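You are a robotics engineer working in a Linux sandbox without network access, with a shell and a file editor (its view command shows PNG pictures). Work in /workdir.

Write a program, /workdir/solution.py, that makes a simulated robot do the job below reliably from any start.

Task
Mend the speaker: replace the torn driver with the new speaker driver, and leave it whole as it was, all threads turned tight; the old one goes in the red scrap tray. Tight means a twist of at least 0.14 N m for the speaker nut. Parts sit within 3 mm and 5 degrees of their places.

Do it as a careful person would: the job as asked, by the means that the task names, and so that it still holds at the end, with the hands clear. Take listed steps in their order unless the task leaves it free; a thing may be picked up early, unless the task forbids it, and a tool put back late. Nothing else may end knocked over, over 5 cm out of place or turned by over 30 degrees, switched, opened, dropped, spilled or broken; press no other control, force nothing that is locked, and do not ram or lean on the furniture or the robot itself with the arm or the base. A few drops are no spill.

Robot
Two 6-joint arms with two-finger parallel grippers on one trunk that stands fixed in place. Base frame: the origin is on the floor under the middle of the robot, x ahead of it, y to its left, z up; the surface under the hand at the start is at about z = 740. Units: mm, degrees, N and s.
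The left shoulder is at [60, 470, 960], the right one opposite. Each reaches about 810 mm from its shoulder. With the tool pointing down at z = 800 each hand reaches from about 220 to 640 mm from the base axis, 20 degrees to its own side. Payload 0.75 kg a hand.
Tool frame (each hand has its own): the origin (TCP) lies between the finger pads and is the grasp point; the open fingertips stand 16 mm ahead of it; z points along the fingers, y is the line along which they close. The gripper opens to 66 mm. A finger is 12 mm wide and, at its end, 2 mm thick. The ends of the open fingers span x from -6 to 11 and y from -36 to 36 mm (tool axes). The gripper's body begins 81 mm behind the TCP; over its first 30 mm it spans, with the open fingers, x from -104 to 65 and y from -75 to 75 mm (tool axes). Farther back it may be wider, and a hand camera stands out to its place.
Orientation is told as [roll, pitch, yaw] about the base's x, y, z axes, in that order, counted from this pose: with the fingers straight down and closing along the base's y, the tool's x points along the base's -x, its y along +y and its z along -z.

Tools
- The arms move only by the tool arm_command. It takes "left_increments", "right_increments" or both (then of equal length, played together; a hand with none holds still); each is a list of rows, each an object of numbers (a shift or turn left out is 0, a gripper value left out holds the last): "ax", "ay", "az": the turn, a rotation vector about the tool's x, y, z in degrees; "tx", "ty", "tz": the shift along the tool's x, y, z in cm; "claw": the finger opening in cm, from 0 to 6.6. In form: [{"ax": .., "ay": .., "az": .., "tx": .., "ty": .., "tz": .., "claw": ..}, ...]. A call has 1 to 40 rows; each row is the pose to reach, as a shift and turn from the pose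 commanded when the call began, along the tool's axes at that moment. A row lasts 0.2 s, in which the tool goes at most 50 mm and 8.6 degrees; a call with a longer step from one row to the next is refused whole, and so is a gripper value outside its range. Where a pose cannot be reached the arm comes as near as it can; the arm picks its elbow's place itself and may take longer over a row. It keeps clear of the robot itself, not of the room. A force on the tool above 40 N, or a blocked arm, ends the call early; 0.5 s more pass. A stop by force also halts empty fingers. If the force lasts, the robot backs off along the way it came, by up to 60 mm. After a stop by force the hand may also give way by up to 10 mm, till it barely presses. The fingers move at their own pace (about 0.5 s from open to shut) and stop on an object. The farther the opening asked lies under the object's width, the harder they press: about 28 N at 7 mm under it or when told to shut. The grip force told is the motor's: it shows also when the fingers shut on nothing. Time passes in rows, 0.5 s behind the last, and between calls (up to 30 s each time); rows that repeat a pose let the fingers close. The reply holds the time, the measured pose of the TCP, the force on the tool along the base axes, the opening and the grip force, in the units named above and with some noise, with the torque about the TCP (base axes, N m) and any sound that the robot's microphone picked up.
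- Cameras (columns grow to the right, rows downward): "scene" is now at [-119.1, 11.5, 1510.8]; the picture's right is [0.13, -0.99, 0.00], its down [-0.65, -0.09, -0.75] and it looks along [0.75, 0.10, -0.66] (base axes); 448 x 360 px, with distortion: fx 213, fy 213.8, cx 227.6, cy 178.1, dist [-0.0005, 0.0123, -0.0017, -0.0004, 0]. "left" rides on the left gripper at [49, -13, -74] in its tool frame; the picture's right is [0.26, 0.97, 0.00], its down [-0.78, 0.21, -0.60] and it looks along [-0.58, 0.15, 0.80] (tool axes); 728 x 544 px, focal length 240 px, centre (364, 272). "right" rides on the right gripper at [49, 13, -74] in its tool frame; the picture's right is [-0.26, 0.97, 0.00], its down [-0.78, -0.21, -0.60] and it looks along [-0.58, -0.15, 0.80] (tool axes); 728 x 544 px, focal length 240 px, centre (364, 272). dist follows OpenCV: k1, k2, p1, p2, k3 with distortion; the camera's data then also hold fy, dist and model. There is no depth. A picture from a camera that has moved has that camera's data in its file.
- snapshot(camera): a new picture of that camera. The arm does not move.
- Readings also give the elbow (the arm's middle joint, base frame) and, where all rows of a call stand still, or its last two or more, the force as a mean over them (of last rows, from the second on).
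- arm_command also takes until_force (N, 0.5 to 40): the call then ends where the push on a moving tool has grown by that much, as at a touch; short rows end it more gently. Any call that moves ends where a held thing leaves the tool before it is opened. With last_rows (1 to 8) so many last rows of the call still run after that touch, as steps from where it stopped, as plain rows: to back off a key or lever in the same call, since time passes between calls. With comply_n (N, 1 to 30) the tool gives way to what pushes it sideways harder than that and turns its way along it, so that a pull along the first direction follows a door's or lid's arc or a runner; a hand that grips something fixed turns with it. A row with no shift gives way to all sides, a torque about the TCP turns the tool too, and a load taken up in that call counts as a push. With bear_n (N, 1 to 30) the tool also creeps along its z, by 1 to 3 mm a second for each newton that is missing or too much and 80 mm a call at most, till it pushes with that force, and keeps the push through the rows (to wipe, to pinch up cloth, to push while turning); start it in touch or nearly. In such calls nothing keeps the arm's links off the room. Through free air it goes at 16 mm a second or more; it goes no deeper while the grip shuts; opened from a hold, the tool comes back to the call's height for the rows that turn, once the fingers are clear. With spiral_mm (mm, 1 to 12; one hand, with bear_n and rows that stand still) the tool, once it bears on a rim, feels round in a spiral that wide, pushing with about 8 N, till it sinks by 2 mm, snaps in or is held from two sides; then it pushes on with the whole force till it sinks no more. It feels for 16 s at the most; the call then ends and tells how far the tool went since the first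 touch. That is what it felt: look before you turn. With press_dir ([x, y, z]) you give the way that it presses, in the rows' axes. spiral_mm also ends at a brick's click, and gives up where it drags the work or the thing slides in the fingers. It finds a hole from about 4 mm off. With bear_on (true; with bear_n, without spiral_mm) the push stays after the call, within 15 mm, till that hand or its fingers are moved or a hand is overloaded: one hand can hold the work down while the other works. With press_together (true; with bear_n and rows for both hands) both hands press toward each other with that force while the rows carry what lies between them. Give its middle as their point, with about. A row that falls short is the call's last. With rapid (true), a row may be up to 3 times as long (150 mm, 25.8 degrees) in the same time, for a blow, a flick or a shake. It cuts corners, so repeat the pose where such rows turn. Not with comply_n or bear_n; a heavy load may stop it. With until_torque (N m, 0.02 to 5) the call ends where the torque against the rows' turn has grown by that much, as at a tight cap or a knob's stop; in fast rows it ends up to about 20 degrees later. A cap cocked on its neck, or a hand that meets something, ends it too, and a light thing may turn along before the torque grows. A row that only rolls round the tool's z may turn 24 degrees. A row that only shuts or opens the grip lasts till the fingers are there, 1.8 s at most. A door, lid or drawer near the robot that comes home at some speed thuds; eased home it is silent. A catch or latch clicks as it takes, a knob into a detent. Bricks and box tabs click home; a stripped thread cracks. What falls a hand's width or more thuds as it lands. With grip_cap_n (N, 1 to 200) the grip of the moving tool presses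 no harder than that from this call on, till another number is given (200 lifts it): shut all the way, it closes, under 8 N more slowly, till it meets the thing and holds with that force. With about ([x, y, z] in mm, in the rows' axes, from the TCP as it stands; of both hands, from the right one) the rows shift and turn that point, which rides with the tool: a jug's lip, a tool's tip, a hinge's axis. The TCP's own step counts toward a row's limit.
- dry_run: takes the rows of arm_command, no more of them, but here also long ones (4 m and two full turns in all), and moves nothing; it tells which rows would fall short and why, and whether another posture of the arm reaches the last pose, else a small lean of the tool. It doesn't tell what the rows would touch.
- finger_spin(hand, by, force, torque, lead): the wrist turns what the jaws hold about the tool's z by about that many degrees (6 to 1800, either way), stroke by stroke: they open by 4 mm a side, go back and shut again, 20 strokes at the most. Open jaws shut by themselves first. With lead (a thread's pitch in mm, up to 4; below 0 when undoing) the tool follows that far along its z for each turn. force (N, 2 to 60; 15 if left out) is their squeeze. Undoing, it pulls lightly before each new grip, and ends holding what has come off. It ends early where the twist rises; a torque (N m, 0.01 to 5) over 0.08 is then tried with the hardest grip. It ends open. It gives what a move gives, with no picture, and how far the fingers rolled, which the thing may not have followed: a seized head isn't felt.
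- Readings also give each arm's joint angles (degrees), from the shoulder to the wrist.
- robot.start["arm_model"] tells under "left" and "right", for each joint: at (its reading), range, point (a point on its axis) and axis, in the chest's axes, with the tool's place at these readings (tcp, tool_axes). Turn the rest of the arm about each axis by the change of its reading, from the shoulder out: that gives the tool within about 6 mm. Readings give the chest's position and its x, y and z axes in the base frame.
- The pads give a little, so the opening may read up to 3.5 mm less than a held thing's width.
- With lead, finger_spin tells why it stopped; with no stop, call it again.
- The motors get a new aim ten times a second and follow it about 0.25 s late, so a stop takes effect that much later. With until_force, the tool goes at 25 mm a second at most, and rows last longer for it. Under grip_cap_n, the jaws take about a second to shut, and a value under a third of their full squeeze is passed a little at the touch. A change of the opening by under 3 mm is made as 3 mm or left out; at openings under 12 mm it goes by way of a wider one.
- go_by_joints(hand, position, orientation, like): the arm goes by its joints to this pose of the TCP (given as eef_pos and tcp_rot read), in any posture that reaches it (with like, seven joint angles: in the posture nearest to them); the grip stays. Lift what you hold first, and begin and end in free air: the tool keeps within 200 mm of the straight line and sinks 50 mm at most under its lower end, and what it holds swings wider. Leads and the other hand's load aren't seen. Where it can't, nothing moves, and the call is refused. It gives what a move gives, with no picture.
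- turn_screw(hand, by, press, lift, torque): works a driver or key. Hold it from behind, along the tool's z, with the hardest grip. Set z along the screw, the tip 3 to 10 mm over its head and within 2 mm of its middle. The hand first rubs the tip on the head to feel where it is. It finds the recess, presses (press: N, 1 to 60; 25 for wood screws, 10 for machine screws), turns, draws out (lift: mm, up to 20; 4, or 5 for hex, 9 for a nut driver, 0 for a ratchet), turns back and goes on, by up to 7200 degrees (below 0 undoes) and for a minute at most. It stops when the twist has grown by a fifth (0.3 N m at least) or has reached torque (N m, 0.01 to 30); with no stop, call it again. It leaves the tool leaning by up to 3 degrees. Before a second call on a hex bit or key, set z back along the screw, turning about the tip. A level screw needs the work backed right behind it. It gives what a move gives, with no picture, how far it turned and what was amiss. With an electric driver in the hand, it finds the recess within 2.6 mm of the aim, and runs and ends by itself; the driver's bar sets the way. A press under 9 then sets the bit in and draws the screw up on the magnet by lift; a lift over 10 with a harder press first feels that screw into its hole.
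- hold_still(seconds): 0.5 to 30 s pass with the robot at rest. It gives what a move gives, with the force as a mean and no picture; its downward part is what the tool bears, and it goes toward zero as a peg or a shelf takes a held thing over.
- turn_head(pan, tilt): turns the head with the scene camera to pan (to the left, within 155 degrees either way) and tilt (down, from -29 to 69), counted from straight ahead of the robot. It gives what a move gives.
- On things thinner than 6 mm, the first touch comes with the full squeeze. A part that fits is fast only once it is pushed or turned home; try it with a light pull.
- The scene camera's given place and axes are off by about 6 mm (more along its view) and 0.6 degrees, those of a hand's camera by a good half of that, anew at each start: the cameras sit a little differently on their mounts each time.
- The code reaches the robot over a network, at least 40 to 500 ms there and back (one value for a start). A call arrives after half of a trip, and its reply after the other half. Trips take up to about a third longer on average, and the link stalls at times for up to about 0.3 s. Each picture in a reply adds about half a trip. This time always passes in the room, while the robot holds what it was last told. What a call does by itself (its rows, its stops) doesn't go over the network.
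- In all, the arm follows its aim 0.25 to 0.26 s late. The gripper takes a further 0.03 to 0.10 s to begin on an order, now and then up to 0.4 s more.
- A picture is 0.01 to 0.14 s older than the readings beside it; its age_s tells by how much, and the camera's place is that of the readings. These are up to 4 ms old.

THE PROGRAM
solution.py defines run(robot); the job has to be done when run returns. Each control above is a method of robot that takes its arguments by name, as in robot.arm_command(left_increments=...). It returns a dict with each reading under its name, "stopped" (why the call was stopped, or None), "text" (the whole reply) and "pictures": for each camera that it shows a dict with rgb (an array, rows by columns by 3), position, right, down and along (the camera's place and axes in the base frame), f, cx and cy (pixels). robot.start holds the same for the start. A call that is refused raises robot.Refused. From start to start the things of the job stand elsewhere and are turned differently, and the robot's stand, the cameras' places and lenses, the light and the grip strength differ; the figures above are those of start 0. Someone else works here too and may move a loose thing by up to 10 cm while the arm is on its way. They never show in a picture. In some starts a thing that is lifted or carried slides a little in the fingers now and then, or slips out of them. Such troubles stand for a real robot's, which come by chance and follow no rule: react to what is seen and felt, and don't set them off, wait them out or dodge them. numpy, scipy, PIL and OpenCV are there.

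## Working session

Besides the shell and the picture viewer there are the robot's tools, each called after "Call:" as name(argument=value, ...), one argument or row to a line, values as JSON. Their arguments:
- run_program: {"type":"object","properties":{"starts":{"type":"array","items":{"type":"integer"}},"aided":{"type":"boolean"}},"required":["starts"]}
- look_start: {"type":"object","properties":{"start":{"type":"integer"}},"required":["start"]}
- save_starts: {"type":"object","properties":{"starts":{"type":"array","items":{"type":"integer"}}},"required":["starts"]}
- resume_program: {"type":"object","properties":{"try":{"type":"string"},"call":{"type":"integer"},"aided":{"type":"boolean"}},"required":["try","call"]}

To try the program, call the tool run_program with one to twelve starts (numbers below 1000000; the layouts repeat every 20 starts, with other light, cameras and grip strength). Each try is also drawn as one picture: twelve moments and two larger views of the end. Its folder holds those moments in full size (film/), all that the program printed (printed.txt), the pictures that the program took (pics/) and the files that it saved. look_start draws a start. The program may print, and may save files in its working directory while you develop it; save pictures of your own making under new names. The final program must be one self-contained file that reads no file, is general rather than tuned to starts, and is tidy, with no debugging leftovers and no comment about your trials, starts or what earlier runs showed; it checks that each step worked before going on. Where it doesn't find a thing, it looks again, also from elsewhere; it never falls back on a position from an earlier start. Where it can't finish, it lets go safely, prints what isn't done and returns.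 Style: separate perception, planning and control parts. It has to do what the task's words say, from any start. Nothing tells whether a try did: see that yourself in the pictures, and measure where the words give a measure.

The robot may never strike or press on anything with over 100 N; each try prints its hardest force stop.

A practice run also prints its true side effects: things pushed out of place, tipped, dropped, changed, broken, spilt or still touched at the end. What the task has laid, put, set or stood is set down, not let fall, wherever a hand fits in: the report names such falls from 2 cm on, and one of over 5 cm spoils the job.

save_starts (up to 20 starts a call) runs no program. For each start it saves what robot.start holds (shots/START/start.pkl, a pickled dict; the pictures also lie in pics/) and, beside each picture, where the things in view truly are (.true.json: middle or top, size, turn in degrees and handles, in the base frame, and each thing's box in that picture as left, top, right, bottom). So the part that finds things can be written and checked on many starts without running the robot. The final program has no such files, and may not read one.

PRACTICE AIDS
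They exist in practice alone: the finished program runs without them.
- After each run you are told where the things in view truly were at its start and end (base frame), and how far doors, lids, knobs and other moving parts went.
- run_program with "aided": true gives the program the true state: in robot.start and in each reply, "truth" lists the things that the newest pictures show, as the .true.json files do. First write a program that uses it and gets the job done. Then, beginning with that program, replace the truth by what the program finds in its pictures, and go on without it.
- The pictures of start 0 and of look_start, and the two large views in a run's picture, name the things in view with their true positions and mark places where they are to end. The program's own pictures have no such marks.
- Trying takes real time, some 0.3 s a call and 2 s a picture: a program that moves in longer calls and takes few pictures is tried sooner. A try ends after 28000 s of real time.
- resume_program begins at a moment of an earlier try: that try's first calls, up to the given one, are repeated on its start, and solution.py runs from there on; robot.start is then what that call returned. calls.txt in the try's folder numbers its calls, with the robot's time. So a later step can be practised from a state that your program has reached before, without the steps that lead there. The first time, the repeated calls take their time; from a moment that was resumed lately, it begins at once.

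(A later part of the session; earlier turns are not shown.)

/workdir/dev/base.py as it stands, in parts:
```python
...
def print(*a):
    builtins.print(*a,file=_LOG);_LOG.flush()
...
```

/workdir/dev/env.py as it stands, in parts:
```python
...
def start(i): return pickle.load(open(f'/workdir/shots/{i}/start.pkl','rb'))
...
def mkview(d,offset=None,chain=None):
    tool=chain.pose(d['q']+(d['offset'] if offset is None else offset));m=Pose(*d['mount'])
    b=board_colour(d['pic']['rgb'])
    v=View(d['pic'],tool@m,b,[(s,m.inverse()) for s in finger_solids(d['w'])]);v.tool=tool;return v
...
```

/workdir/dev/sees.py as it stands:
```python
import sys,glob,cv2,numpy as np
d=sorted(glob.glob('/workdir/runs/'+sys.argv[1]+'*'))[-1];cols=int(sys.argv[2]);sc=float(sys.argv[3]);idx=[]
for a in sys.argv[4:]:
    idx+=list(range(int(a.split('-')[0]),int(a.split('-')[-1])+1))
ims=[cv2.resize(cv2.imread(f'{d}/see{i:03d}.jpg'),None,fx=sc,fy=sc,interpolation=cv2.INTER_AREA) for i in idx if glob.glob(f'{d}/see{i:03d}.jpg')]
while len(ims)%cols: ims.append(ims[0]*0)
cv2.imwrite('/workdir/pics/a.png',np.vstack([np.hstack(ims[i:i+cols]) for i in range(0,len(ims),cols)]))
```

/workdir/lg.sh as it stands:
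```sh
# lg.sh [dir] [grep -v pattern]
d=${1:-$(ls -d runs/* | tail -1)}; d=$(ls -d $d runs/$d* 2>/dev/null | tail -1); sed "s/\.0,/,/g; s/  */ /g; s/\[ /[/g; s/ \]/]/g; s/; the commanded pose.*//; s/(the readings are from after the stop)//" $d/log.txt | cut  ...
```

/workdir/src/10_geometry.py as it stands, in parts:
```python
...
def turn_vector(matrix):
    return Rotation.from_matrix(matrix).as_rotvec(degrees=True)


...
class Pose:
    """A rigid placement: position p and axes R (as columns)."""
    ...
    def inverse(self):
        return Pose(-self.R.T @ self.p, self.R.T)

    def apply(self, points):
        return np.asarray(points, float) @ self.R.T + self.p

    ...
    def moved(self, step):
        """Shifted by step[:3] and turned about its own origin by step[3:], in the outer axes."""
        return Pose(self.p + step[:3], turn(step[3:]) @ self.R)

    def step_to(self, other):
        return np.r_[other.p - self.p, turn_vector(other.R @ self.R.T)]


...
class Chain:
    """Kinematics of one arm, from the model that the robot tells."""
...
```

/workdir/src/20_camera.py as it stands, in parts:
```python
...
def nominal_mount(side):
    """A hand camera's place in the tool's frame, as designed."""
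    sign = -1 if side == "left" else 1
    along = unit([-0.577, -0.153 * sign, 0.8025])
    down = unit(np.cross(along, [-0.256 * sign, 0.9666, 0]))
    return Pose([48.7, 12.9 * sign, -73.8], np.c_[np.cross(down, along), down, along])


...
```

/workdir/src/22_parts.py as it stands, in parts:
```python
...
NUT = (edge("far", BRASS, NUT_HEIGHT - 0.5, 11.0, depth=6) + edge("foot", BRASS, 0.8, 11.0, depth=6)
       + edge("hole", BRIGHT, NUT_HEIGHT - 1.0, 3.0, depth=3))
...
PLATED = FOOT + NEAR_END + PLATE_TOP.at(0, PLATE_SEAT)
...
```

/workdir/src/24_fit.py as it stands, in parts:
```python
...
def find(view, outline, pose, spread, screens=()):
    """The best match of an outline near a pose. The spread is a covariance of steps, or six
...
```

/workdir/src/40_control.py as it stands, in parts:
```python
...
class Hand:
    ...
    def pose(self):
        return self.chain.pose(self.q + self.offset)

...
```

```bash
cd /workdir && for s in 4 9; do sh lg.sh 025_start$s | cut -c1-210 | sed 's/<body.*//' | head -48; done; sh lg.sh 025_start12 | sed 's/<body.*//' | grep -v '^ l #.* n=1[0-9] .*w=65.9 $' | cut -c1-230 | head -130
```

```text
==== STEP 0 finding the speaker and the new driver call 0 real 0 cpu 1
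 l #1 t=3.6 n=14 p=[341.9 468.6 996.2] q6=-1 lag=[0.1 0.1 0.1 -0.7 0.4 0.1] F=[0. -1.6 2.4] T=[-0.01 0.05 0.06] w=66.0 
 r #2 t=7.4 n=16 p=[340.2 -470.1 996.8] q6=-1 lag=[0.4 0.5 -0.2 -1.1 0.4 0.4] F=[0.6 -0.8 2.4] T=[0. 0.06 -0.05] w=66.0 
SPOT speaker [(array([421., 102.]), 59, 130, 0.78), (array([421., 102.]), 59, 130, 0.77), (array([439., 12.]), 145, 130, 0.38), (array([420., 101.]), 59, 130, 0.78), (array([450., 55.]), -3, 82, 0.43)]
SPOT new driver [(array([386., -65.]), 90, 61, 0.82), (array([427., 168.]), 90, 25, 0.64), (array([547., 105.]), 90, 62, 0.42), (array([637., 333.]), 90, 61, 0.31), (array([193., 379.]), 90, 62, 0.29)]
SPOT scrap tray [(array([389., -293.]), 2, 91, 0.84), (array([388., -283.]), 3, 91, 0.78), (array([386., -288.]), 94, 91, 0.99)]
 l #4 t=17.3 n=16 p=[407.8 114.6 947.2] q6=0 lag=[0.1 0.4 -0.9 0.2 0.2 -0.4] F=[-4.6 4.4 0.2] T=[-0.03 -0.05 0.02] w=66.0 
SEE 1 l speaker n=106 share=0.86 step [9.6 24.2 -2.6 5.6 -0.5 -1.4] surprise 4
 at [427.8 88.4 750.] 58.7 off [-0.1 0. -0.4 4.2 -3.2 0.2] err [5.8 -12.6] -1.3
 l #6 t=22.2 n=17 p=[339.1 470.5 998.4] q6=-1 lag=[0.3 -0.5 -0.4 -0.9 0.8 0.5] F=[2.3 -1.1 0.1] T=[0.02 -0.07 0.05] w=66.0 
 r #7 t=26.5 n=18 p=[369.7 -84.9 912.7] q6=0 lag=[0.1 0.5 -1.8 0.5 0.7 -0.7] F=[-4.9 -6. -0.6] T=[0.07 -0.02 -0.05] w=66.0 
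SEE 2 r new driver n=62 share=0.76 step [-1.9 -0.8 -0.6 -0.7 1.8 -0.4] surprise 1
 at [394.2 -60.8 750.] 90.0 off [0.1 0.1 -0.1 -1. -1.6 -0.] err [1.2 6.2] 0.0
==== STEP 1 bringing the speaker within reach of both hands call 8 real 27 cpu 10
 r #9 t=33.0 n=18 p=[339.3 -468.2 999.] q6=-1 lag=[0.1 -0.6 -0.6 -1. 0.5 0.5] F=[0.2 1.3 -3.5] T=[-0.03 -0.03 -0.05] w=66.0 
 l #10 t=38.9 n=25 p=[391.6 -57.7 840.2] q6=69 lag=[0.3 -0.1 -0.2 0. -0.2 0.5] F=[0.6 -1.3 1.] T=[0.05 0.02 -0.01] w=66.0 
SEE 3 l new driver n=63 share=0.83 step [1.5 -17.4 -2.5 -0.7 0.6 0.2] surprise 3
 at [401.2 -72.4 750.] 90.0 off [-0.5 -0.6 0.5 3.7 -3.4 -0.3] err [8.2 -5.4] 0.0
 l #12 t=40.6 n=3 p=[396.2 -68. 790.7] q6=69 lag=[0.1 0.4 -1.4 0.5 0.2 -0.1] F=[-2.8 9.5 1.3] T=[0.08 -0.05 0.02] w=66.0 
SEE 4 l new driver n=64 share=0.73 step [1. -2. 0.8 0.6 0.4 -1.7] surprise 6
 at [404.8 -75.5 750.] 90.0 off [-0.6 0.5 -1.5 3.4 -2.6 1.3] err [11.8 -8.5] 0.0
TROUBLE the left hand cannot reach [403. -76. 801.]
TROUBLE the left hand cannot reach [398. -69. 868.]
TROUBLE the left hand cannot reach [398. -69. 868.]
TROUBLE the left hand cannot reach [398. -69. 868.]
TROUBLE the left hand cannot reach [398. -69. 868.]
Stopped, as the left hand cannot reach [398. -69. 868.]. Not done: bringing the speaker within reach of both hands; taking the grille off; taking the first nut off; taking the second nut off; taking the clamp p
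==== STEP 0 finding the speaker and the new driver call 0 real 0 cpu 1
 l #1 t=4.2 n=16 p=[339.6 471.1 1001.3] q6=-1 lag=[0.6 -0.5 -0.2 -1.1 0.1 0.9] F=[2.8 -0.4 -0.1] T=[0.04 -0.02 0.04] w=66.0 
 r #2 t=7.9 n=14 p=[339.3 -469.7 1000.9] q6=-0 lag=[0.1 -0.4 0.1 -0.9 0.2 0.] F=[3.9 1. 0.4] T=[-0.03 -0.08 -0.07] w=66.0 
SPOT speaker [(array([303., -24.]), 80, 116, 0.99), (array([356., -76.]), 170, 60, 0.62), (array([295., -68.]), 80, 114, 0.54), (array([303., -23.]), 80, 116, 0.99), (array([364., -30.]), 172, 82, 0.45)]
SPOT new driver [(array([441., 195.]), 90, 61, 0.72), (array([289., 53.]), 90, 20, 0.65), (array([182., 41.]), 90, 61, 0.36), (array([558., 124.]), 90, 62, 0.35), (array([181., 97.]), 90, 61, 0.33)]
SPOT scrap tray [(array([398., -290.]), 13, 91, 0.85), (array([400., -296.]), 14, 91, 0.79)]
 r #4 t=19.2 n=20 p=[298.7 -35.8 944.6] q6=0 lag=[0.3 0.3 -1.2 0.5 0.1 -0.4] F=[-3.5 -6.1 -0.8] T=[0.08 0. -0.12] w=66.0 
SEE 1 r speaker n=63 share=1.00 step [-0.2 11.4 1.7 1.8 0.9 -2.5] surprise 0
 at [307.4 -24. 750.] 77.9 off [0.1 0. 0.2 -1.6 0.9 -0.1] err [-0.6 -1.] -2.1
 r #6 t=25.2 n=19 p=[338.6 -467.5 993.2] q6=-1 lag=[0.1 0.3 -1.2 -1.1 1. 0.3] F=[-4.6 0.6 -1.6] T=[0.01 -0.04 -0.07] w=66.0 
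 l #7 t=28.9 n=14 p=[438.5 199.9 914.7] q6=-0 lag=[0.5 0.5 -1.6 0. 0.7 -0.2] F=[-3.9 4.4 -0.9] T=[-0.06 -0.06 0.06] w=66.0 
SEE 2 l new driver n=64 share=1.00 step [6.8 -14.3 0.4 -2.3 -0.6 0.5] surprise 1
 at [443.8 195.1 750.] 90.0 off [0. -0.1 0.2 -1.6 1.7 0.] err [-7.2 0.1] 0.0
==== STEP 1 bringing the speaker within reach of both hands call 8 real 26 cpu 8
 l #9 t=33.1 n=11 p=[315.9 8.9 908.2] q6=-41 lag=[0.4 0.3 -0.3 0.9 -0.1 -0.4] F=[-3. 8. -0.4] T=[-0.01 -0.02 0.06] w=66.0 
SEE 3 l speaker n=88 share=0.69 step [-7.1 1.4 4.3 -1.2 0.4 -0.7] surprise 6
 at [304.7 -20.9 750.] 77.7 off [0.2 1.1 -1.4 -2.6 2.7 0.8] err [-3.3 2.1] -2.3
 l #11 t=38.1 n=3 p=[307.2 -19.6 857.5] q6=-40 lag=[0.4 -0.1 0.4 0.7 -0.5 0.2] F=[-3.9 7.3 0.7] T=[0.07 -0.01 -0.09] w=66.0 
SEE 4 l speaker n=62 share=0.52 step [0.1 -0.1 -0.4 -0. 0.3 -0.] surprise 0
 l #13 t=47.1 n=24 p=[336.7 469.7 995.7] q6=-2 lag=[0.6 -0.6 -1.2 -1.1 0.6 1.2] F=[-1.1 -0.6 -1.6] T=[0.02 -0.04 -0.04] w=66.0 
 r #14 t=52.1 n=19 p=[300.3 -36.9 946.5] q6=-1 lag=[0.4 0.6 -1.4 0.7 0.3 -0.2] F=[-3.5 -6.9 -1.] T=[0.04 0.02 -0.05] w=66.0 
SEE 5 r speaker n=63 share=1.00 step [-0.6 0.1 -0. 0.1 0.1 0.1] surprise 0
 at [304.2 -20.9 750.] 77.8 off [0.5 0.2 -0.1 -1.6 1. 0.5] err [-3.8 2.1] -2.2
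TROUBLE the speaker was not where it had been
 r #16 t=58.3 n=20 p=[338.5 -467.5 994.] q6=-2 lag=[0.2 0.6 -1.3 -1.3 1.1 0.9] F=[-3.3 0.7 -1.1] T=[-0.01 -0.08 -0.04] w=66.0 
 l #17 t=63.5 n=21 p=[317.8 14.6 905.9] q6=-42 lag=[1. -0. -0.3 0.7 -0.1 -0.3] F=[-3.7 6.6 -1.] T=[0.02 -0.06 0.08] w=66.0 
SEE 6 l speaker n=88 share=0.67 step [0.4 -0.5 0.5 -0.1 -0.2 -0.] surprise 0
 at [304. -20.7 750.] 77.9 off [0.2 1.2 -1.5 -2.5 2.8 0.9] err [-4. 2.3] -2.1
 l #19 t=68.1 n=3 p=[305.7 -17.9 855.3] q6=-39 lag=[0.3 -0.2 -0. 1. -0.5 -0.2] F=[-2.9 8.4 0.5] T=[0.08 -0.02 -0.07] w=66.0 
SEE 7 l speaker n=64 share=0.53 step [0.2 0.1 -0.9 0.1 0.5 -0.1] surprise 1
 l #21 t=76.2 n=23 p=[336.9 468.6 995.9] q6=-2 lag=[0.4 -0.7 -1.1 -1.2 0.5 1.] F=[-0.6 -0.4 -2.] T=[0.04 -0.08 -0.03] w=66.0 
 r #22 t=81.1 n=20 p=[300.5 -34.5 948.7] q6=-1 lag=[0.2 0.2 -0.4 1.2 -0.3 -0.3] F=[-3.3 -6.2 -1.6] T=[0.05 -0.01 -0.09] w=66.0 
SEE 8 r speaker n=63 share=1.00 step [-0.1 0.4 -0. 0.1 0.1 0.] surprise 0
 at [304.1 -20.4 750.] 77.9 off [0.6 0.2 -0.1 -1.6 1. 0.4] err [-3.9 2.6] -2.1
TROUBLE the speaker was not where it had been
 r #24 t=87.2 n=20 p=[337.7 -467.8 994.5] q6=-1 lag=[-0. 0.2 -0.8 -0.8 0.2 0.5] F=[-5.1 1.2 -2.4] T=[0. -0.06 -0.07] w=66.0 
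 l #25 t=92.3 n=21 p=[316.4 14.1 902.7] q6=-42 lag=[0.8 -0.6 0.2 0.8 -0.5 -0.2] F=[-4.1 6.8 -0.3] T=[-0.01 -0.06 0.05] w=66.0 
SEE 9 l speaker n=88 share=0.68 step [0.3 -0.4 0.3 -0.1 -0.2 -0.] surprise 0
 at [303.7 -20.3 750.] 78.0 off [0.2 1.2 -1.5 -2.4 3. 1.] err [-4.3 2.7] -2.0
 l #27 t=96.5 n=3 p=[306.8 -17.6 851.3] q6=-39 lag=[0.6 -0.8 0.3 0.5 -0.4 0.] F=[-3.3 6.8 -0.2] T=[0.04 -0.01 -0.08] w=66.0 
SEE 10 l speaker n=63 share=0.51 step [0.3 0.2 -1.1 0.2 0.5 -0.] surprise 2
 l #29 t=105.0 n=23 p=[338.7 471.1 994.1] q6=-2 lag=[0.4 -1.1 -1.1 -0.5 0.9 0.8] F=[0.3 -1.1 -3.4] T=[0.02 -0.06 -0.05] w=66.0 
 r #30 t=110.0 n=20 p=[296.4 -35.7 946.4] q6=-0 lag=[0.1 0.8 -1.7 1. 0.4 -0.6] F=[-3.9 -6.2 -0.1] T=[0.04 -0.07 -0.08] w=66.0 
SEE 11 r speaker n=63 share=1.00 step [0.2 -0.3 0.2 0.1 -0.1 0.] surprise 0
 at [303.5 -20.8 750.] 78.0 off [0.7 0.2 -0.1 -1.6 1. 0.4] err [-4.5 2.2] -2.0
TROUBLE the speaker was not where it had been
 r #32 t=116.3 n=20 p=[339.1 -466.2 992.1] q6=-2 lag=[0.3 0.1 -1.2 -1.8 1.2 1.] F=[-3.4 0.4 -2.6] T=[0.03 -0.08 -0.03] w=66.0 
 l #33 t=121.5 n=21 p=[314.9 13.6 905.] q6=-42 lag=[0.9 -0.1 -0.3 0.3 -0.1 -0.1] F=[-3.5 6.4 -1.2] T=[-0.05 -0.04 0.04] w=66.0 
==== STEP 0 finding the speaker and the new driver call 0 real 0 cpu 1
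 r #2 t=8.0 n=20 p=[340.2 -469.3 998.8] q6=-1 lag=[0.5 -0.8 0. -1.5 0.5 0.8] F=[4.6 -0.9 0.5] T=[0.02 -0.1 -0.06] w=65.9 
SPOT speaker [(array([331., 109.]), 92, 103, 0.98), (array([331., 108.]), 92, 103, 0.99), (array([394., 64.]), 6, 60, 0.63), (array([391., 127.]), 5, 87, 0.4), (array([329., 131.]), 92, 103, 0.7)]
SPOT new driver [(array([393., 345.]), 90, 61, 0.84), (array([300., 179.]), 90, 25, 0.6), (array([194., 199.]), 90, 62, 0.35), (array([860., -315.]), 90, 61, 0.28), (array([195., 123.]), 90, 62, 0.37)]
SPOT scrap tray [(array([332., -187.]), 107, 91, 1.0)]
SEE 1 l speaker n=50 share=1.00 step [-15.5 -10.7 1.5 -1.9 2.2 -0.9] surprise 1
 at [330.5 110.2 750.] 90.8 off [0. 0.1 0.1 -3. -0. 0.1] err [4.5 4.2] -1.2
SEE 2 l new driver n=64 share=0.86 step [2.6 2.3 -1.7 -0.2 -0.2 0.1] surprise 1
 at [398.4 346.7 750.] 90.0 off [0.1 0.7 -1. -3. 0.7 0.1] err [5.4 4.7] 0.0
==== STEP 1 bringing the speaker within reach of both hands call 7 real 22 cpu 8
SEE 3 l speaker n=88 share=0.99 step [1.3 -0.6 1.5 -0.1 -0.2 -0.] surprise 2
 at [332.5 107.8 750.] 90.2 off [0.1 1. -1.3 -3. 0.8 -0.4] err [6.5 1.8] -1.8
 l #10 t=27.2 n=3 p=[330.4 108.6 855.8] q6=-37 lag=[0.1 -0.1 -0.3 0. -0.1 0.5] F=[-3.3 5.2 0.6] T=[-0.02 0.01 -0.07] w=65.9 
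SEE 4 l speaker n=64 share=0.72 step [1. -0.1 -0.8 -0.3 0. 0.] surprise 2
 at [332.6 109.7 750.] 92.0 off [0.1 0.7 -0.9 -3.1 0.9 1.5] err [6.6 3.7] -0.0
 settle [-0.3 -0.9 2.8 -0.5 -0.1 0.2]
 settle [-1.3 1.7 0.7 0.3 0.3 0.1]
 settle [-0.1 -0.3 0.2 0.2 0.2 -0.1]
 l #15 t=44.4 n=9 p=[333.1 108.5 799.3] q6=-37 lag=[0. 0.6 0.5 0. -0.3 -0.2] F=[-0.4 -1.2 1.3] T=[0.1 0.01 0.02] w=65.9 
 l #16 t=45.6 n=2 p=[332.3 108.6 799.] q6=-37 lag=[0. 0.6 0.5 -0.2 -0.4 -0.2] F=[-0.1 -2. 5.] T=[0.33 -0.15 0.27] w=55.7 
 l #17 t=50.6 n=22 p=[330.7 108.8 813.1] q6=-37 lag=[-0.1 -1. -0.5 -0.1 -0.5 0.] F=[-0.7 0.2 -6.9] T=[0.02 0.03 0.02] w=55.7 
SEE 5 l speaker n=59 share=0.27 held [-0. -0. 0.3 -0.1 -0.2 -0.2]
 l #19 t=52.8 n=2 p=[353.1 95.3 814.9] q6=-40 lag=[-0.3 0. -1. -0.2 -0.4 -0.5] F=[-4.8 5.6 -7.2] T=[-0.07 0. 0.11] w=55.7 
SEE 6 l speaker n=59 share=0.22 held [-0. -0. 0.4 -0.2 -0.1 -0.1]
 l #21 t=55.7 n=7 p=[355.3 92.4 799.7] q6=-40 lag=[0.3 0.1 -0.2 -0.2 -0.5 0.2] F=[-0.1 1.4 -2.2] T=[0.26 0.1 -0.02] w=55.7 
 l #22 t=56.9 n=3 p=[355.3 92.1 798.9] q6=-39 lag=[0.2 1.3 0.5 -0.1 -0.2 0.1] F=[2.5 -0.3 11.] T=[0.21 0.42 -0.04] w=55.7 
 l #23 t=57.9 n=2 p=[353.1 94.7 794.2] q6=-39 lag=[0. -0.5 -0.1 -0.1 -0.4 0.] F=[1.3 -2.4 -2.6] T=[0.02 -0.03 -0.02] w=65.7 
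 l #24 t=60.3 n=9 p=[350.9 97.1 861.8] q6=-39 lag=[-0. -0.7 -0.6 -0.1 -0.2 -0.2] F=[1. 0.7 -3.] T=[-0.07 -0.04 -0.02] w=65.7 
 l #25 t=61.5 n=3 p=[348.3 100.8 910.9] q6=-39 lag=[-0. -0.3 -1.1 -0. 0.1 -0.2] F=[0.4 0.3 -4.6] T=[-0.06 -0.01 0.01] w=65.7 
SEE 7 l speaker n=64 share=1.00 step [1.4 0.5 -0. 0.2 -0. 0.2] surprise 1
 at [356.9 93. 750.] 90.2 off [0.1 0.7 -1. -3.1 0.8 1.4] err [6.9 4.] 0.2
==== STEP 2 taking the grille off call 26 real 78 cpu 13
 l #27 t=69.0 n=31 p=[358.5 62.5 918.3] q6=127 lag=[-0.3 -0.5 0.8 0.1 -0.3 0.1] F=[4.5 -4.7 -1.] T=[0.01 0.07 -0.09] w=65.7 
SEE 8 l speaker n=87 share=0.97 step [-0.1 -3.1 0.6 -0.5 0.1 0.] surprise 4
 at [356.7 92.7 750.] 90.0 off [0.1 0.5 -0.5 -3.3 0.7 1.2] err [6.7 3.7] -0.0
 l #29 t=70.8 n=3 p=[356.8 92.8 865.4] q6=119 lag=[-0.5 0.9 0.5 0.3 -0.2 -0.6] F=[-0.2 -0.7 1.8] T=[0.05 0.02 0.05] w=65.7 
SEE 9 l speaker n=88 share=0.93 step [-0.1 0.2 -0.1 -0.6 -0.5 0.1] surprise 5
 at [355.9 93.1 750.] 90.3 off [0.1 0.7 -0.9 -3.3 1.1 1.5] err [5.9 4.1] 0.3
 l #31 t=75.4 n=18 p=[355.3 93.6 865.1] q6=119 lag=[-0.1 0.2 0.1 -0. -0.2 -0.2] F=[0.6 -0.7 -0.2] T=[-0.03 0. 0.03] w=65.7 
 settle [0.6 1.3 -2.1 0.2 -0. 0.]
 l #32 t=79.6 n=18 p=[355.1 94.4 862.2] q6=119 lag=[-0.1 -0.1 0. -0.1 -0.1 0.1] F=[0.5 -0.4 -1.5] T=[-0.07 -0.02 0.02] w=65.7 
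 settle [0.8 0.5 0.8 -0. -0.1 0.2]
 r #33 t=84.0 n=19 p=[352.4 -78.5 876.5] q6=-101 lag=[0.5 0.7 -1.6 0.2 0. 0.5] F=[-3.6 -3.6 1.9] T=[-0.03 0.04 0.] w=65.9 
SEE 10 r speaker n=94 share=0.67 step [-5.8 -3.1 2.6 1.6 -1. 0.8] surprise 6
 at [350.9 88. 750.] 89.4 off [0.7 -0.4 -0. -2.1 -0.9 4.2] err [0.9 -1.] -0.6
 r #35 t=90.3 n=7 p=[352.6 -27.1 824.2] q6=-137 lag=[0.6 0.7 -0. 0.7 -0. 0.3] F=[-1.5 -1.3 2.3] T=[0.06 0.06 0.04] w=65.9 
SEE 11 r speaker n=38 share=0.89 step [-4. 2.4 0.4 0.3 0.5 0.7] surprise 5
 at [349.5 85.7 750.] 89.3 off [0.6 -0.9 1.2 -0.2 -1.4 2.4] err [-0.5 -3.3] -0.7
 r #37 t=95.1 n=18 p=[351.1 -29.6 822.6] q6=-136 lag=[0.4 -0.4 0.2 0.1 -0.2 0.9] F=[-0.9 -0.5 0.3] T=[-0.01 -0.02 -0.02] w=65.9 
 settle [-3. 1.8 2.2 0.1 0.5 -0.2]
 r #38 t=99.3 n=18 p=[347.8 -28. 825.7] q6=-135 lag=[-0.1 0.2 -0.1 0. 0.2 0.1] F=[0.2 0.8 -0.6] T=[0.08 0. 0.07] w=65.9 
 settle [0.3 0.1 -0.8 0.1 0.2 -0.]
 r #39 t=102.1 n=11 p=[348.9 36.2 776.9] q6=-133 lag=[0.3 0.7 -0.4 0.4 0. 0.2] F=[-2.9 -3.8 2.9] T=[0.03 0.01 0.11] w=65.9 
 r #40 t=103.3 n=2 p=[349.1 37.1 776.8] q6=-133 lag=[0.3 0.6 -0.1 0.6 0. -0.3] F=[-3.9 -7.3 4.1] T=[0.34 -0.19 -0.08] w=55.7 
 l #41 t=105.1 n=6 p=[352. 87. 823.8] q6=115 lag=[0.1 0.6 0.7 -0.4 -0.6 0.3] F=[0.4 -0.5 2.] T=[0.05 0.02 -0.01] w=65.7 
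 l #42 t=106.3 n=2 p=[350.2 86.8 823.4] q6=115 lag=[-0.1 0.7 0.5 -0.5 -0.5 0.4] F=[0.4 -0.4 8.7] T=[0.17 0.5 -0.31] w=55.1 
 r #43 t=107.7 n=3 p=[349.6 37.1 776.5] q6=-133 lag=[0.3 2.7 1.2 -0.3 -1.4 -0.1] F=[-2.7 -4.2 19.6] T=[0.46 -0.47 0.02] w=55.7 
 l #44 t=108.9 n=2 p=[350.1 86.9 823.4] q6=115 lag=[-0.2 0. 0. 0.1 -0.7 -0.1] F=[-2.5 1.5 0.6] T=[-0.07 0.47 -0.28] w=55.1 
 l #45 t=109.9 n=2 p=[350.2 86.8 823.4] q6=115 lag=[-0.2 -0.3 -0.2 0. -0.7 0.1] F=[-0.6 1.5 -1.] T=[0.39 0.44 -0.13] w=55.1 
 l #46 t=110.8 n=2 p=[350.1 86.9 823.5] q6=115 lag=[-0.2 -0.5 -0.3 0.3 -0.8 -0.1] F=[-5.4 5.4 -8.1] T=[-0.27 -0.04 0.08] w=55.1 
 l #47 t=111.8 n=2 p=[350.2 86.9 823.5] q6=115 lag=[-0.2 -0.8 -0.5 0.3 -0.9 -0.1] F=[-3.7 3.7 -8.3] T=[-0.04 0. 0.12] w=55.1 
 r #48 t=113.0 n=3 p=[349.5 37.3 777.1] q6=-132 lag=[0.3 4.1 2.2 -0. -2.2 -0.9] F=[-5. -6.8 28.6] T=[0.52 -0.2 0.18] w=55.7 
 l #49 t=114.0 n=2 p=[350.3 86.9 823.5] q6=115 lag=[-0.2 -1.1 -0.7 0.4 -1. -0.1] F=[-0.3 -0.1 -8.6] T=[0.24 0.29 0.01] w=55.1 
 l #50 t=115.0 n=2 p=[350.3 86.9 823.5] q6=115 lag=[-0.2 -1.4 -0.8 0.5 -1. -0.1] F=[-0.5 1. -7.5] T=[0.37 0.57 -0.25] w=55.1 
 l #51 t=116.0 n=2 p=[350.3 86.9 823.5] q6=115 lag=[-0.2 -1.6 -1.1 0.6 -1. -0.2] F=[-1.8 2.4 -12.6] T=[-0.03 0.35 -0.09] w=55.1 
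 l #52 t=117.0 n=2 p=[350.3 86.9 823.6] q6=115 lag=[-0.2 -1.9 -1.3 0.7 -1.1 -0.2] F=[-1. 1.5 -15.6] T=[0.1 0.47 -0.12] w=55.1 
 r #53 t=118.2 n=3 p=[349.6 37.3 776.8] q6=-133 lag=[0.2 5.4 2.9 -0.9 -2.9 -0.4] F=[-3.3 -5.8 39.6] T=[0.41 0.05 0.45] w=55.7 
 l #54 t=119.1 n=2 p=[350.4 86.9 823.6] q6=115 lag=[-0.2 -2.2 -1.4 0.8 -1.2 -0.2] F=[-0.6 0.8 -16.8] T=[0.26 0.6 -0.18] w=55.1 
 l #55 t=120.1 n=2 p=[350.3 87. 823.5] q6=115 lag=[-0.2 -2.4 -1.7 0.8 -1.2 -0.2] F=[-1.4 0.9 1.3] T=[-0.11 -0.19 0.09] w=55.1 stopped in row 2 (right hand): the force on the tool passed its limit at 41 N  
 l #56 t=121.1 n=2 p=[350.4 87.1 823.7] q6=115 lag=[-0. -0.3 -0.1 0.3 -0.2 -0.1] F=[-0.5 -0.1 -4.4] T=[0.08 0.04 0.02] w=55.1 
 l #57 t=122.2 n=2 p=[350.3 87.2 823.8] q6=115 lag=[-0. -0.6 -0.2 0.5 -0.5 -0.2] F=[-1.4 1.9 -6.1] T=[-0.04 -0.07 -0.02] w=55.1 
 r #58 t=123.4 n=3 p=[349.5 37.5 776.8] q6=-133 lag=[0.2 5.6 2.8 -1.7 -3. 0.2] F=[1.4 0.5 1.7] T=[-0.14 0.23 0.1] w=55.7 
 l #59 t=124.4 n=2 p=[350.5 87.2 823.7] q6=115 lag=[-0. -0.8 -0.4 0.6 -0.5 -0.1] F=[-0.2 0.6 -6.4] T=[0.02 0.2 -0.15] w=55.1 
 l #60 t=125.3 n=2 p=[350.6 87.2 823.8] q6=115 lag=[0.1 -1.1 -0.6 0.4 -0.6 0.2] F=[-0.9 0. -8.5] T=[0.1 0.17 -0.07] w=55.1 
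 l #61 t=126.3 n=2 p=[350.7 87.2 823.9] q6=115 lag=[0. -1.4 -0.8 0.6 -0.5 0.1] F=[0.7 -1. -9.4] T=[0.4 0.07 0.03] w=55.1 
 l #62 t=127.3 n=2 p=[351.9 85.6 827.2] q6=115 lag=[0. 0.2 0.2 -0.2 -0.1 0.] F=[-0.5 -0.4 0.7] T=[-0.01 -0.03 0.04] w=65.9 
 l #63 t=129.3 n=6 p=[349.9 87.9 871.2] q6=120 lag=[0.2 -0.7 -0.6 0.2 0. -0.2] F=[-0.1 -0.4 -2.] T=[0. -0.03 0.02] w=65.9 
 r #64 t=130.5 n=3 p=[355.1 53.1 814.8] q6=-133 lag=[0.3 2.8 1.5 -0.6 -2.1 0.] F=[1.3 1.3 -11.2] T=[-0.43 -0.05 -0.1] w=55.7 
 r #65 t=131.7 n=2 p=[360.1 60.7 838.4] q6=-133 lag=[0.4 4.3 2.6 -0.8 -2.9 -0.3] F=[0.5 0.4 -3.1] T=[-0.05 -0.04 -0.07] w=65.7 
 r #66 t=135.1 n=14 p=[360.3 -57.2 926.1] q6=-133 lag=[1. 3.7 1.6 -4.5 -4.6 2.9] F=[3.2 3. -3.2] T=[-0.05 -0.07 -0.14] w=65.7 
TROUBLE the grille did not come off
 r #67 t=140.9 n=26 p=[343.9 -476. 995.8] q6=-14 lag=[8.1 -0.6 -1.9 -10.9 2.7 11.5] F=[0. -0.5 -2.7] T=[0.05 0.04 0.04] w=65.7 
 l #68 t=142.2 n=3 p=[347.4 59.6 907.7] q6=128 lag=[0.2 0.4 -0.6 0.2 0.2 -0.] F=[-3.5 3.9 -1.1] T=[-0.06 -0.01 -0.03] w=65.9 
SEE 12 l speaker n=88 share=0.98 step [6.3 18.2 0.6 -0.4 -0.1 1.3] surprise 40
 at [355.2 104.3 750.] 90.6 off [1.2 0.9 -1.2 -3.3 1.2 1.8] err [-0.8 -3.7] -0.4
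 l #70 t=146.1 n=3 p=[359.2 104.5 864.5] q6=117 lag=[-0. -1.1 1.1 0.1 -0.6 -0.1] F=[3.3 -4. -2.1] T=[0.03 0.02 0.] w=65.9 
SEE 13 l speaker n=88 share=0.95 step [-0.2 0.3 -0.3 -0.4 -0. 0.1] surprise 4
 at [355. 104.9 750.] 90.7 off [1.3 1. -1.4 -3.4 1.3 1.9] err [-1. -3.1] -0.3
 settle [2.6 -2.4 4.9 -0.5 -0.5 0.1]
 settle [0.3 0.3 -0.8 0.3 0.1 0.]
 r #74 t=159.5 n=19 p=[366.8 -68.6 876.1] q6=-100 lag=[1.7 -0.4 0.3 1.7 -0.3 -0.5] F=[-3.3 -3. 2.] T=[-0.04 0.01 -0.02] w=65.7 
SEE 14 r speaker n=107 share=0.59 step [1.3 2.3 1.3 1. -0.3 -0.] surprise 6
 at [354.8 104.1 750.] 90.7 off [0.5 -0.9 1.3 -0.5 -1.2 2.5] err [-1.2 -3.9] -0.3
 r #76 t=164.7 n=7 p=[358.8 -12. 816.1] q6=-130 lag=[0.5 -0.2 0.2 0.7 0.3 -0.5] F=[-2.8 -2.8 2.3] T=[0.07 0.06 0.09] w=65.7 
SEE 15 r speaker n=38 share=0.87 step [-1.1 0.4 -0.7 0.2 0.3 0.2] surprise 2
 at [354.7 103.4 750.] 90.7 off [0.5 -1.1 1.5 -0.3 -1.2 2.3] err [-1.3 -4.6] -0.3
 r #78 t=169.6 n=19 p=[359.8 -11.4 819.] q6=-131 lag=[0.3 -0.9 0.3 -0.8 0.1 0.5] F=[1.2 1.3 -0.5] T=[0. 0.01 0.02] w=65.7 
 settle [-3.7 1.3 5.9 0.1 -0.3 0.7]
 r #79 t=174.0 n=19 p=[356.6 -9.3 823.9] q6=-130 lag=[-0. -0.2 0.4 0.5 0.1 -0.4] F=[1.9 0.5 -1.3] T=[0. -0.01 0.04] w=65.7 
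 settle [-0.4 -0.8 1. 0.2 -0. -0.1]
 r #80 t=176.8 n=11 p=[356.2 53.3 774.6] q6=-126 lag=[0.5 0.4 -0. 0.9 0.1 -0.6] F=[-2.3 -4.1 3.2] T=[0.02 -0.02 0.06] w=65.7 
 r #81 t=178.0 n=2 p=[356.4 53.7 774.5] q6=-126 lag=[0.5 0.3 0.1 1.1 0. -0.9] F=[-4.2 -7.3 6.2] T=[-0.44 -0.13 -0.17] w=55.7 
 l #82 t=179.8 n=6 p=[356.5 103.9 823.4] q6=113 lag=[0.1 0.6 0.7 0.2 -0.4 -0.4] F=[0.5 0. 1.9] T=[0.02 0.06 -0.01] w=65.9 
 l #83 t=181.5 n=2 p=[355.8 103.6 822.9] q6=113 lag=[0. 0.5 0.7 0. -0.5 -0.4] F=[-0.6 0.4 5.3] T=[0.15 -0.09 0.06] w=55.1 
 r #84 t=182.7 n=3 p=[356.7 53.7 774.4] q6=-126 lag=[0.4 2.5 1.4 -0.2 -1.1 -0.5] F=[0.1 -3.8 18.6] T=[-0.02 0.33 0.62] w=55.7 
 l #85 t=183.6 n=2 p=[355.8 103.7 822.8] q6=114 lag=[0. -0.1 0.2 0.2 -0.5 -0.5] F=[-2.2 1.1 -2.8] T=[-0.26 -0.05 0.1] w=55.1 
 l #86 t=184.6 n=2 p=[355.8 103.7 822.9] q6=114 lag=[0. -0.4 -0. 0.3 -0.6 -0.5] F=[-1.4 0.7 -2.4] T=[0.06 0.11 0.09] w=55.1 
 l #87 t=185.6 n=2 p=[355.8 103.7 822.9] q6=114 lag=[0. -0.7 -0.2 0.4 -0.6 -0.5] F=[-0.1 1.3 -2.6] T=[0.19 0.18 -0.11] w=55.1 
 l #88 t=186.6 n=2 p=[355.8 103.7 822.9] q6=113 lag=[0. -0.9 -0.3 0.4 -0.7 -0.4] F=[0.5 2.6 -6.7] T=[0.01 0.45 -0.24] w=55.1 
 r #89 t=187.8 n=3 p=[356.8 53.7 774.3] q6=-127 lag=[0.4 3.9 2.1 -1.1 -1.9 0.] F=[-2. -7.2 29.] T=[0.24 0.3 0.52] w=55.7 
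 l #90 t=188.8 n=2 p=[355.8 103.8 822.9] q6=113 lag=[0. -1.2 -0.6 0.6 -0.7 -0.4] F=[-0.6 1.2 -8.8] T=[-0.14 0.55 -0.23] w=55.1 
 l #91 t=189.9 n=2 p=[355.8 103.8 822.9] q6=113 lag=[0. -1.4 -0.8 0.6 -0.7 -0.4] F=[0.5 1.6 -10.1] T=[0.07 0.74 -0.26] w=55.1 
 l #92 t=190.9 n=2 p=[355.8 103.8 823.] q6=113 lag=[0. -1.7 -1. 0.7 -0.8 -0.4] F=[-0.9 1.5 -11.9] T=[0.08 0.43 -0.12] w=55.1 
 l #93 t=192.1 n=2 p=[355.8 103.8 823.1] q6=114 lag=[-0. -2. -1.1 1. -1. -0.7] F=[-1.2 3.2 -16.9] T=[0.06 0.42 -0.03] w=55.1 
 r #94 t=193.2 n=3 p=[356.8 53.8 774.1] q6=-127 lag=[0.3 5.3 2.9 -1.8 -2.4 0.1] F=[-0.9 -5.2 38.5] T=[0.39 0.09 0.4] w=55.7 
 l #95 t=194.2 n=2 p=[356. 103.8 823.] q6=114 lag=[-0.1 -2.2 -1.2 1.3 -1. -0.9] F=[0.1 2.6 -14.9] T=[-0.01 0.75 -0.37] w=55.1 
 l #96 t=195.2 n=2 p=[355.9 103.8 823.1] q6=114 lag=[-0.1 -2.5 -1.4 1.4 -1.1 -0.9] F=[-2.1 2.2 -22.1] T=[-0.04 0.32 -0.11] w=55.1 
 l #97 t=196.2 n=2 p=[359.1 99.3 834.5] q6=114 lag=[-0.1 -1.7 -1.1 1. -1.3 -0.6] F=[-2.6 3.6 -7.4] T=[0.13 0.07 0.04] w=55.1 heard: pop 
 l #98 t=201.6 n=24 p=[355.1 104.2 874.] q6=119 lag=[-0.1 -0.1 -0.3 0.4 0.2 -0.4] F=[0.6 -0.4 -0.8] T=[0.04 0.04 -0.06] w=55.1 
 r #99 t=202.8 n=3 p=[356.8 54.2 774.1] q6=-126 lag=[0.3 0.3 0.1 0.6 0.5 -0.9] F=[-0.7 -3.6 2.] T=[0.31 -0.25 -0.24] w=55.7 
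 r #100 t=204.0 n=2 p=[356.4 54.8 774.3] q6=-126 lag=[0.2 0.3 0.1 0.6 0.6 -0.7] F=[-0.4 0. 0.9] T=[-0.07 -0.02 -0.07] w=65.7 
 r #101 t=207.2 n=13 p=[358.1 -49.4 865.9] q6=-126 lag=[-0.2 -0.8 0.5 -0.2 0.1 0.3] F=[2.7 3. -2.5] T=[-0.04 -0.05 -0.05] w=65.7 
 r #102 t=212.7 n=24 p=[336.2 -466.9 998.5] q6=-3 lag=[-0.1 -0.2 -1. -1.4 0.2 0.7] F=[0.6 0.2 -2.4] T=[0. -0.06 0.03] w=65.7 
 l #103 t=215.5 n=11 p=[470.5 101.1 792.] q6=108 lag=[0.4 0.8 -0.3 -0.2 0.2 -0.3] F=[1.7 0. 0.6] T=[0.06 0.07 0.01] w=55.1 
SEE 16 l grille n=64 share=0.89 held [-0.6 -0.1 -0.8 -0. 0.3 0.2]
 l #105 t=218.0 n=7 p=[470.3 99.9 776.] q6=108 lag=[0.4 1. -0.6 -0.2 -0.1 -0.2] F=[-3.9 5.8 7.3] T=[0.2 0.34 -0.09] w=55.1 
 l #106 t=219.2 n=3 p=[471.5 98.9 775.8] q6=108 lag=[0.4 1. 0.6 0. -0.9 -0.4] F=[-8.4 8.6 10.7] T=[-0.24 -0.24 0.14] w=55.1 
 l #107 t=220.2 n=2 p=[469.7 100.3 770.3] q6=108 lag=[-0. -0.5 -0.1 0.1 0. -0.] F=[-1.5 1.4 -1.7] T=[-0.05 -0.04 -0.04] w=65.9 
 l #108 t=221.9 n=6 p=[467.3 102.3 812.6] q6=111 lag=[-0. -0.8 -0.7 -0.1 0.1 0.2] F=[1.1 0.1 -2.9] T=[-0.05 -0.04 -0.03] w=65.9 
==== STEP 3 taking the first nut off call 108 real 335 cpu 27
```

```bash
cd /workdir && cat > dev/cal2.py <<'EOF'
exec(open('/workdir/dev/env.py').read())
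run=sorted(glob.glob('/workdir/runs/'+sys.argv[1]+'*'))[-1]
D=pickle.load(open(run+'/cal.pkl','rb'));st=pickle.load(open(run+'/start.pkl','rb'));ch=Chain(st,'left')
M=Pose(*D[0]['mount']);print('mount vs nominal',nominal_mount('left').step_to(M))
S=[]
for d in D:
    v=mkview(d,chain=ch);sp=Pose(*d['sp'])
    m=find(v,PLATED,sp,[5,5,5,2,2,2])
    nut=m.pose@Pose((-70,0,70))
    mn=find(v,NUT,nut,[2,2,.01,.01,.01,.01])
    loc=v.tool.inverse()@nut
    print(d['tag'],round(d['q'][5]),'n',m.count,round(m.share,2),'nut base',nut.p,'tilt',turn_vector(m.pose.R@sp.R.T),'tool',loc.p,'direct',(mn.pose.p-nut.p)@v.tool.R,round(mn.share,2),'tcp',v.tool.p)
    S.append((d,v.camera.inverse()@m.pose,m))
# joint fit: mount change, offsets, speaker pose
def res(x,wm):
    Mx=M.moved(x[:6]);sp=Pose(*D[0]['sp']).moved(np.r_[x[12:14],0,0,0,x[14]]);r=[]
    for d,seen,m in S:
        p=ch.pose(d['q']+d['offset']+x[6:12])@Mx@seen
        a=(p@Pose((-40,0,60))).step_to(sp@Pose((-40,0,60)));r+=list(a/[.4,.4,.6,.3,.3,.2])
    return np.r_[r,x[:6]/wm,x[6:12]/2]
for wm in (np.full(6,.001),np.array([3,3,3,1,1,1.])):
    o=least_squares(res,np.zeros(15),args=(wm,));print('mount',o.x[:6],'off',o.x[6:12],'sp',o.x[12:]);print((o.fun[:-12].reshape(-1,6)*[.4,.4,.6,.3,.3,.2]).std(0))
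    Mx=M.moved(o.x[:6]);print('tip shift in tool',(Mx@M.inverse()).apply([[0,0,16],[0,0,40]])-[[0,0,16],[0,0,40]])
print((o.fun[:-12].reshape(-1,6)*[.4,.4,.6,.3,.3,.2]))
EOF
python3 dev/cal2.py 025_start12; python3 dev/sees.py 025_start9 3 0.7 1-6
```

```text
mount vs nominal [ 0.24 -1.36  0.08  0.02  0.37  0.02]
22 140 n 168 0.89 nut base [354.57  34.77 819.92] tilt [ 0.   -0.26 -0.09] tool [-0.6   0.95 40.83] direct [-0.52  0.35 -0.  ] 0.9 tcp [355.57  34.21 860.76]
22 85 n 100 0.87 nut base [354.    35.7  820.57] tilt [ 0.13 -0.69 -0.35] tool [ 0.95  0.22 40.34] direct [-0.36  0.31  0.  ] 0.87 tcp [355.07  35.92 860.9 ]
22 31 n 152 0.82 nut base [354.77  36.68 820.4 ] tilt [-0.2  -0.39 -0.38] tool [ 3.32  0.49 40.31] direct [-0.17 -0.1   0.  ] 0.87 tcp [357.4   35.16 860.73]
22 -25 n 74 0.91 nut base [355.98  37.42 820.5 ] tilt [ 0.01 -0.85 -0.35] tool [ 2.52 -0.73 40.58] direct [-0.28 -0.14  0.  ] 0.77 tcp [357.18  35.33 861.09]
22 -80 n 78 0.85 nut base [356.97  36.66 820.5 ] tilt [-0.29 -0.09  0.09] tool [ 1.23 -1.8  40.64] direct [-0.47  0.28  0.  ] 0.53 tcp [357.49  34.73 861.15]
22 -135 n 115 0.93 nut base [356.73  35.02 819.94] tilt [ 0.07 -0.71 -0.17] tool [-0.45 -0.79 41.53] direct [-0.25  0.45  0.  ] 0.5 tcp [357.17  34.27 861.47]
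60 141 n 167 0.89 nut base [354.73  34.5  819.68] tilt [ 0.03  0.14 -0.01] tool [-0.35 -1.17 77.07] direct [-0.54  0.23  0.  ] 0.76 tcp [354.08  34.03 896.75]
60 85 n 114 0.89 nut base [354.41  34.73 820.84] tilt [ 0.17 -0.7   0.06] tool [-0.42  0.22 77.17] direct [-0.26  0.5   0.  ] 0.69 tcp [354.4   34.31 898.01]
60 30 n 159 0.81 nut base [354.36  36.9  820.58] tilt [ 0.06 -0.45 -0.33] tool [ 1.83  2.37 77.53] direct [ 0.07  0.18 -0.  ] 0.76 tcp [355.23  34.29 898.12]
60 -25 n 80 0.93 nut base [356.04  37.2  820.1 ] tilt [ 0.39 -1.17 -0.24] tool [ 4.08 -0.06 78.02] direct [-0.54  0.18  0.  ] 0.7 tcp [356.78  33.78 898.15]
60 -80 n 83 0.95 nut base [357.21  36.25 819.94] tilt [ 0.05  0.04 -0.38] tool [ 2.82 -2.5  77.78] direct [-0.25  0.18  0.  ] 0.43 tcp [357.06  33.11 897.75]
60 -135 n 143 0.78 nut base [356.83  35.6  820.44] tilt [-0.2   1.34 -0.29] tool [ 1.19 -1.86 77.13] direct [-1.3   0.91  0.01] 0.34 tcp [355.78  33.96 897.58]
mount [-0. -0.  0.  0. -0.  0.] off [ 0.   -0.01  0.08  0.26  0.05  5.8 ] sp [-7.52  0.51  5.66]
[1.06 0.94 0.34 0.22 0.6  0.17]
tip shift in tool [[-0. -0. -0.]
 [-0. -0. -0.]]
mount [-1.79 -0.33  0.22  0.14  0.19 -0.09] off [ 0.   -0.13  0.21  0.24  0.06  0.69] sp [-1.44  1.36  0.63]
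[0.27 0.35 0.34 0.22 0.54 0.17]
tip shift in tool [[-1.47 -0.48  0.41]
 [-1.39 -0.54  0.41]]
[[ 0.36 -0.28  0.48  0.2   0.12 -0.12]
 [-0.11 -0.17 -0.23  0.08  0.34  0.13]
 [-0.43  0.22  0.01  0.27 -0.11  0.17]
 [-0.39 -0.16 -0.31 -0.16  0.4   0.14]
 [ 0.05 -0.17 -0.2   0.06 -0.15 -0.31]
 [-0.02  0.05  0.25 -0.19  0.65 -0.04]
 [ 0.41  0.11  0.72  0.17 -0.28 -0.18]
 [-0.07  0.96 -0.49  0.05  0.34 -0.25]
 [ 0.35  0.   -0.26  0.   -0.06  0.14]
 [-0.14 -0.07 -0.08 -0.54  0.71  0.05]
 [-0.23  0.05  0.2  -0.28 -0.3   0.18]
 [ 0.22 -0.54 -0.11  0.11 -1.41  0.1 ]]
```

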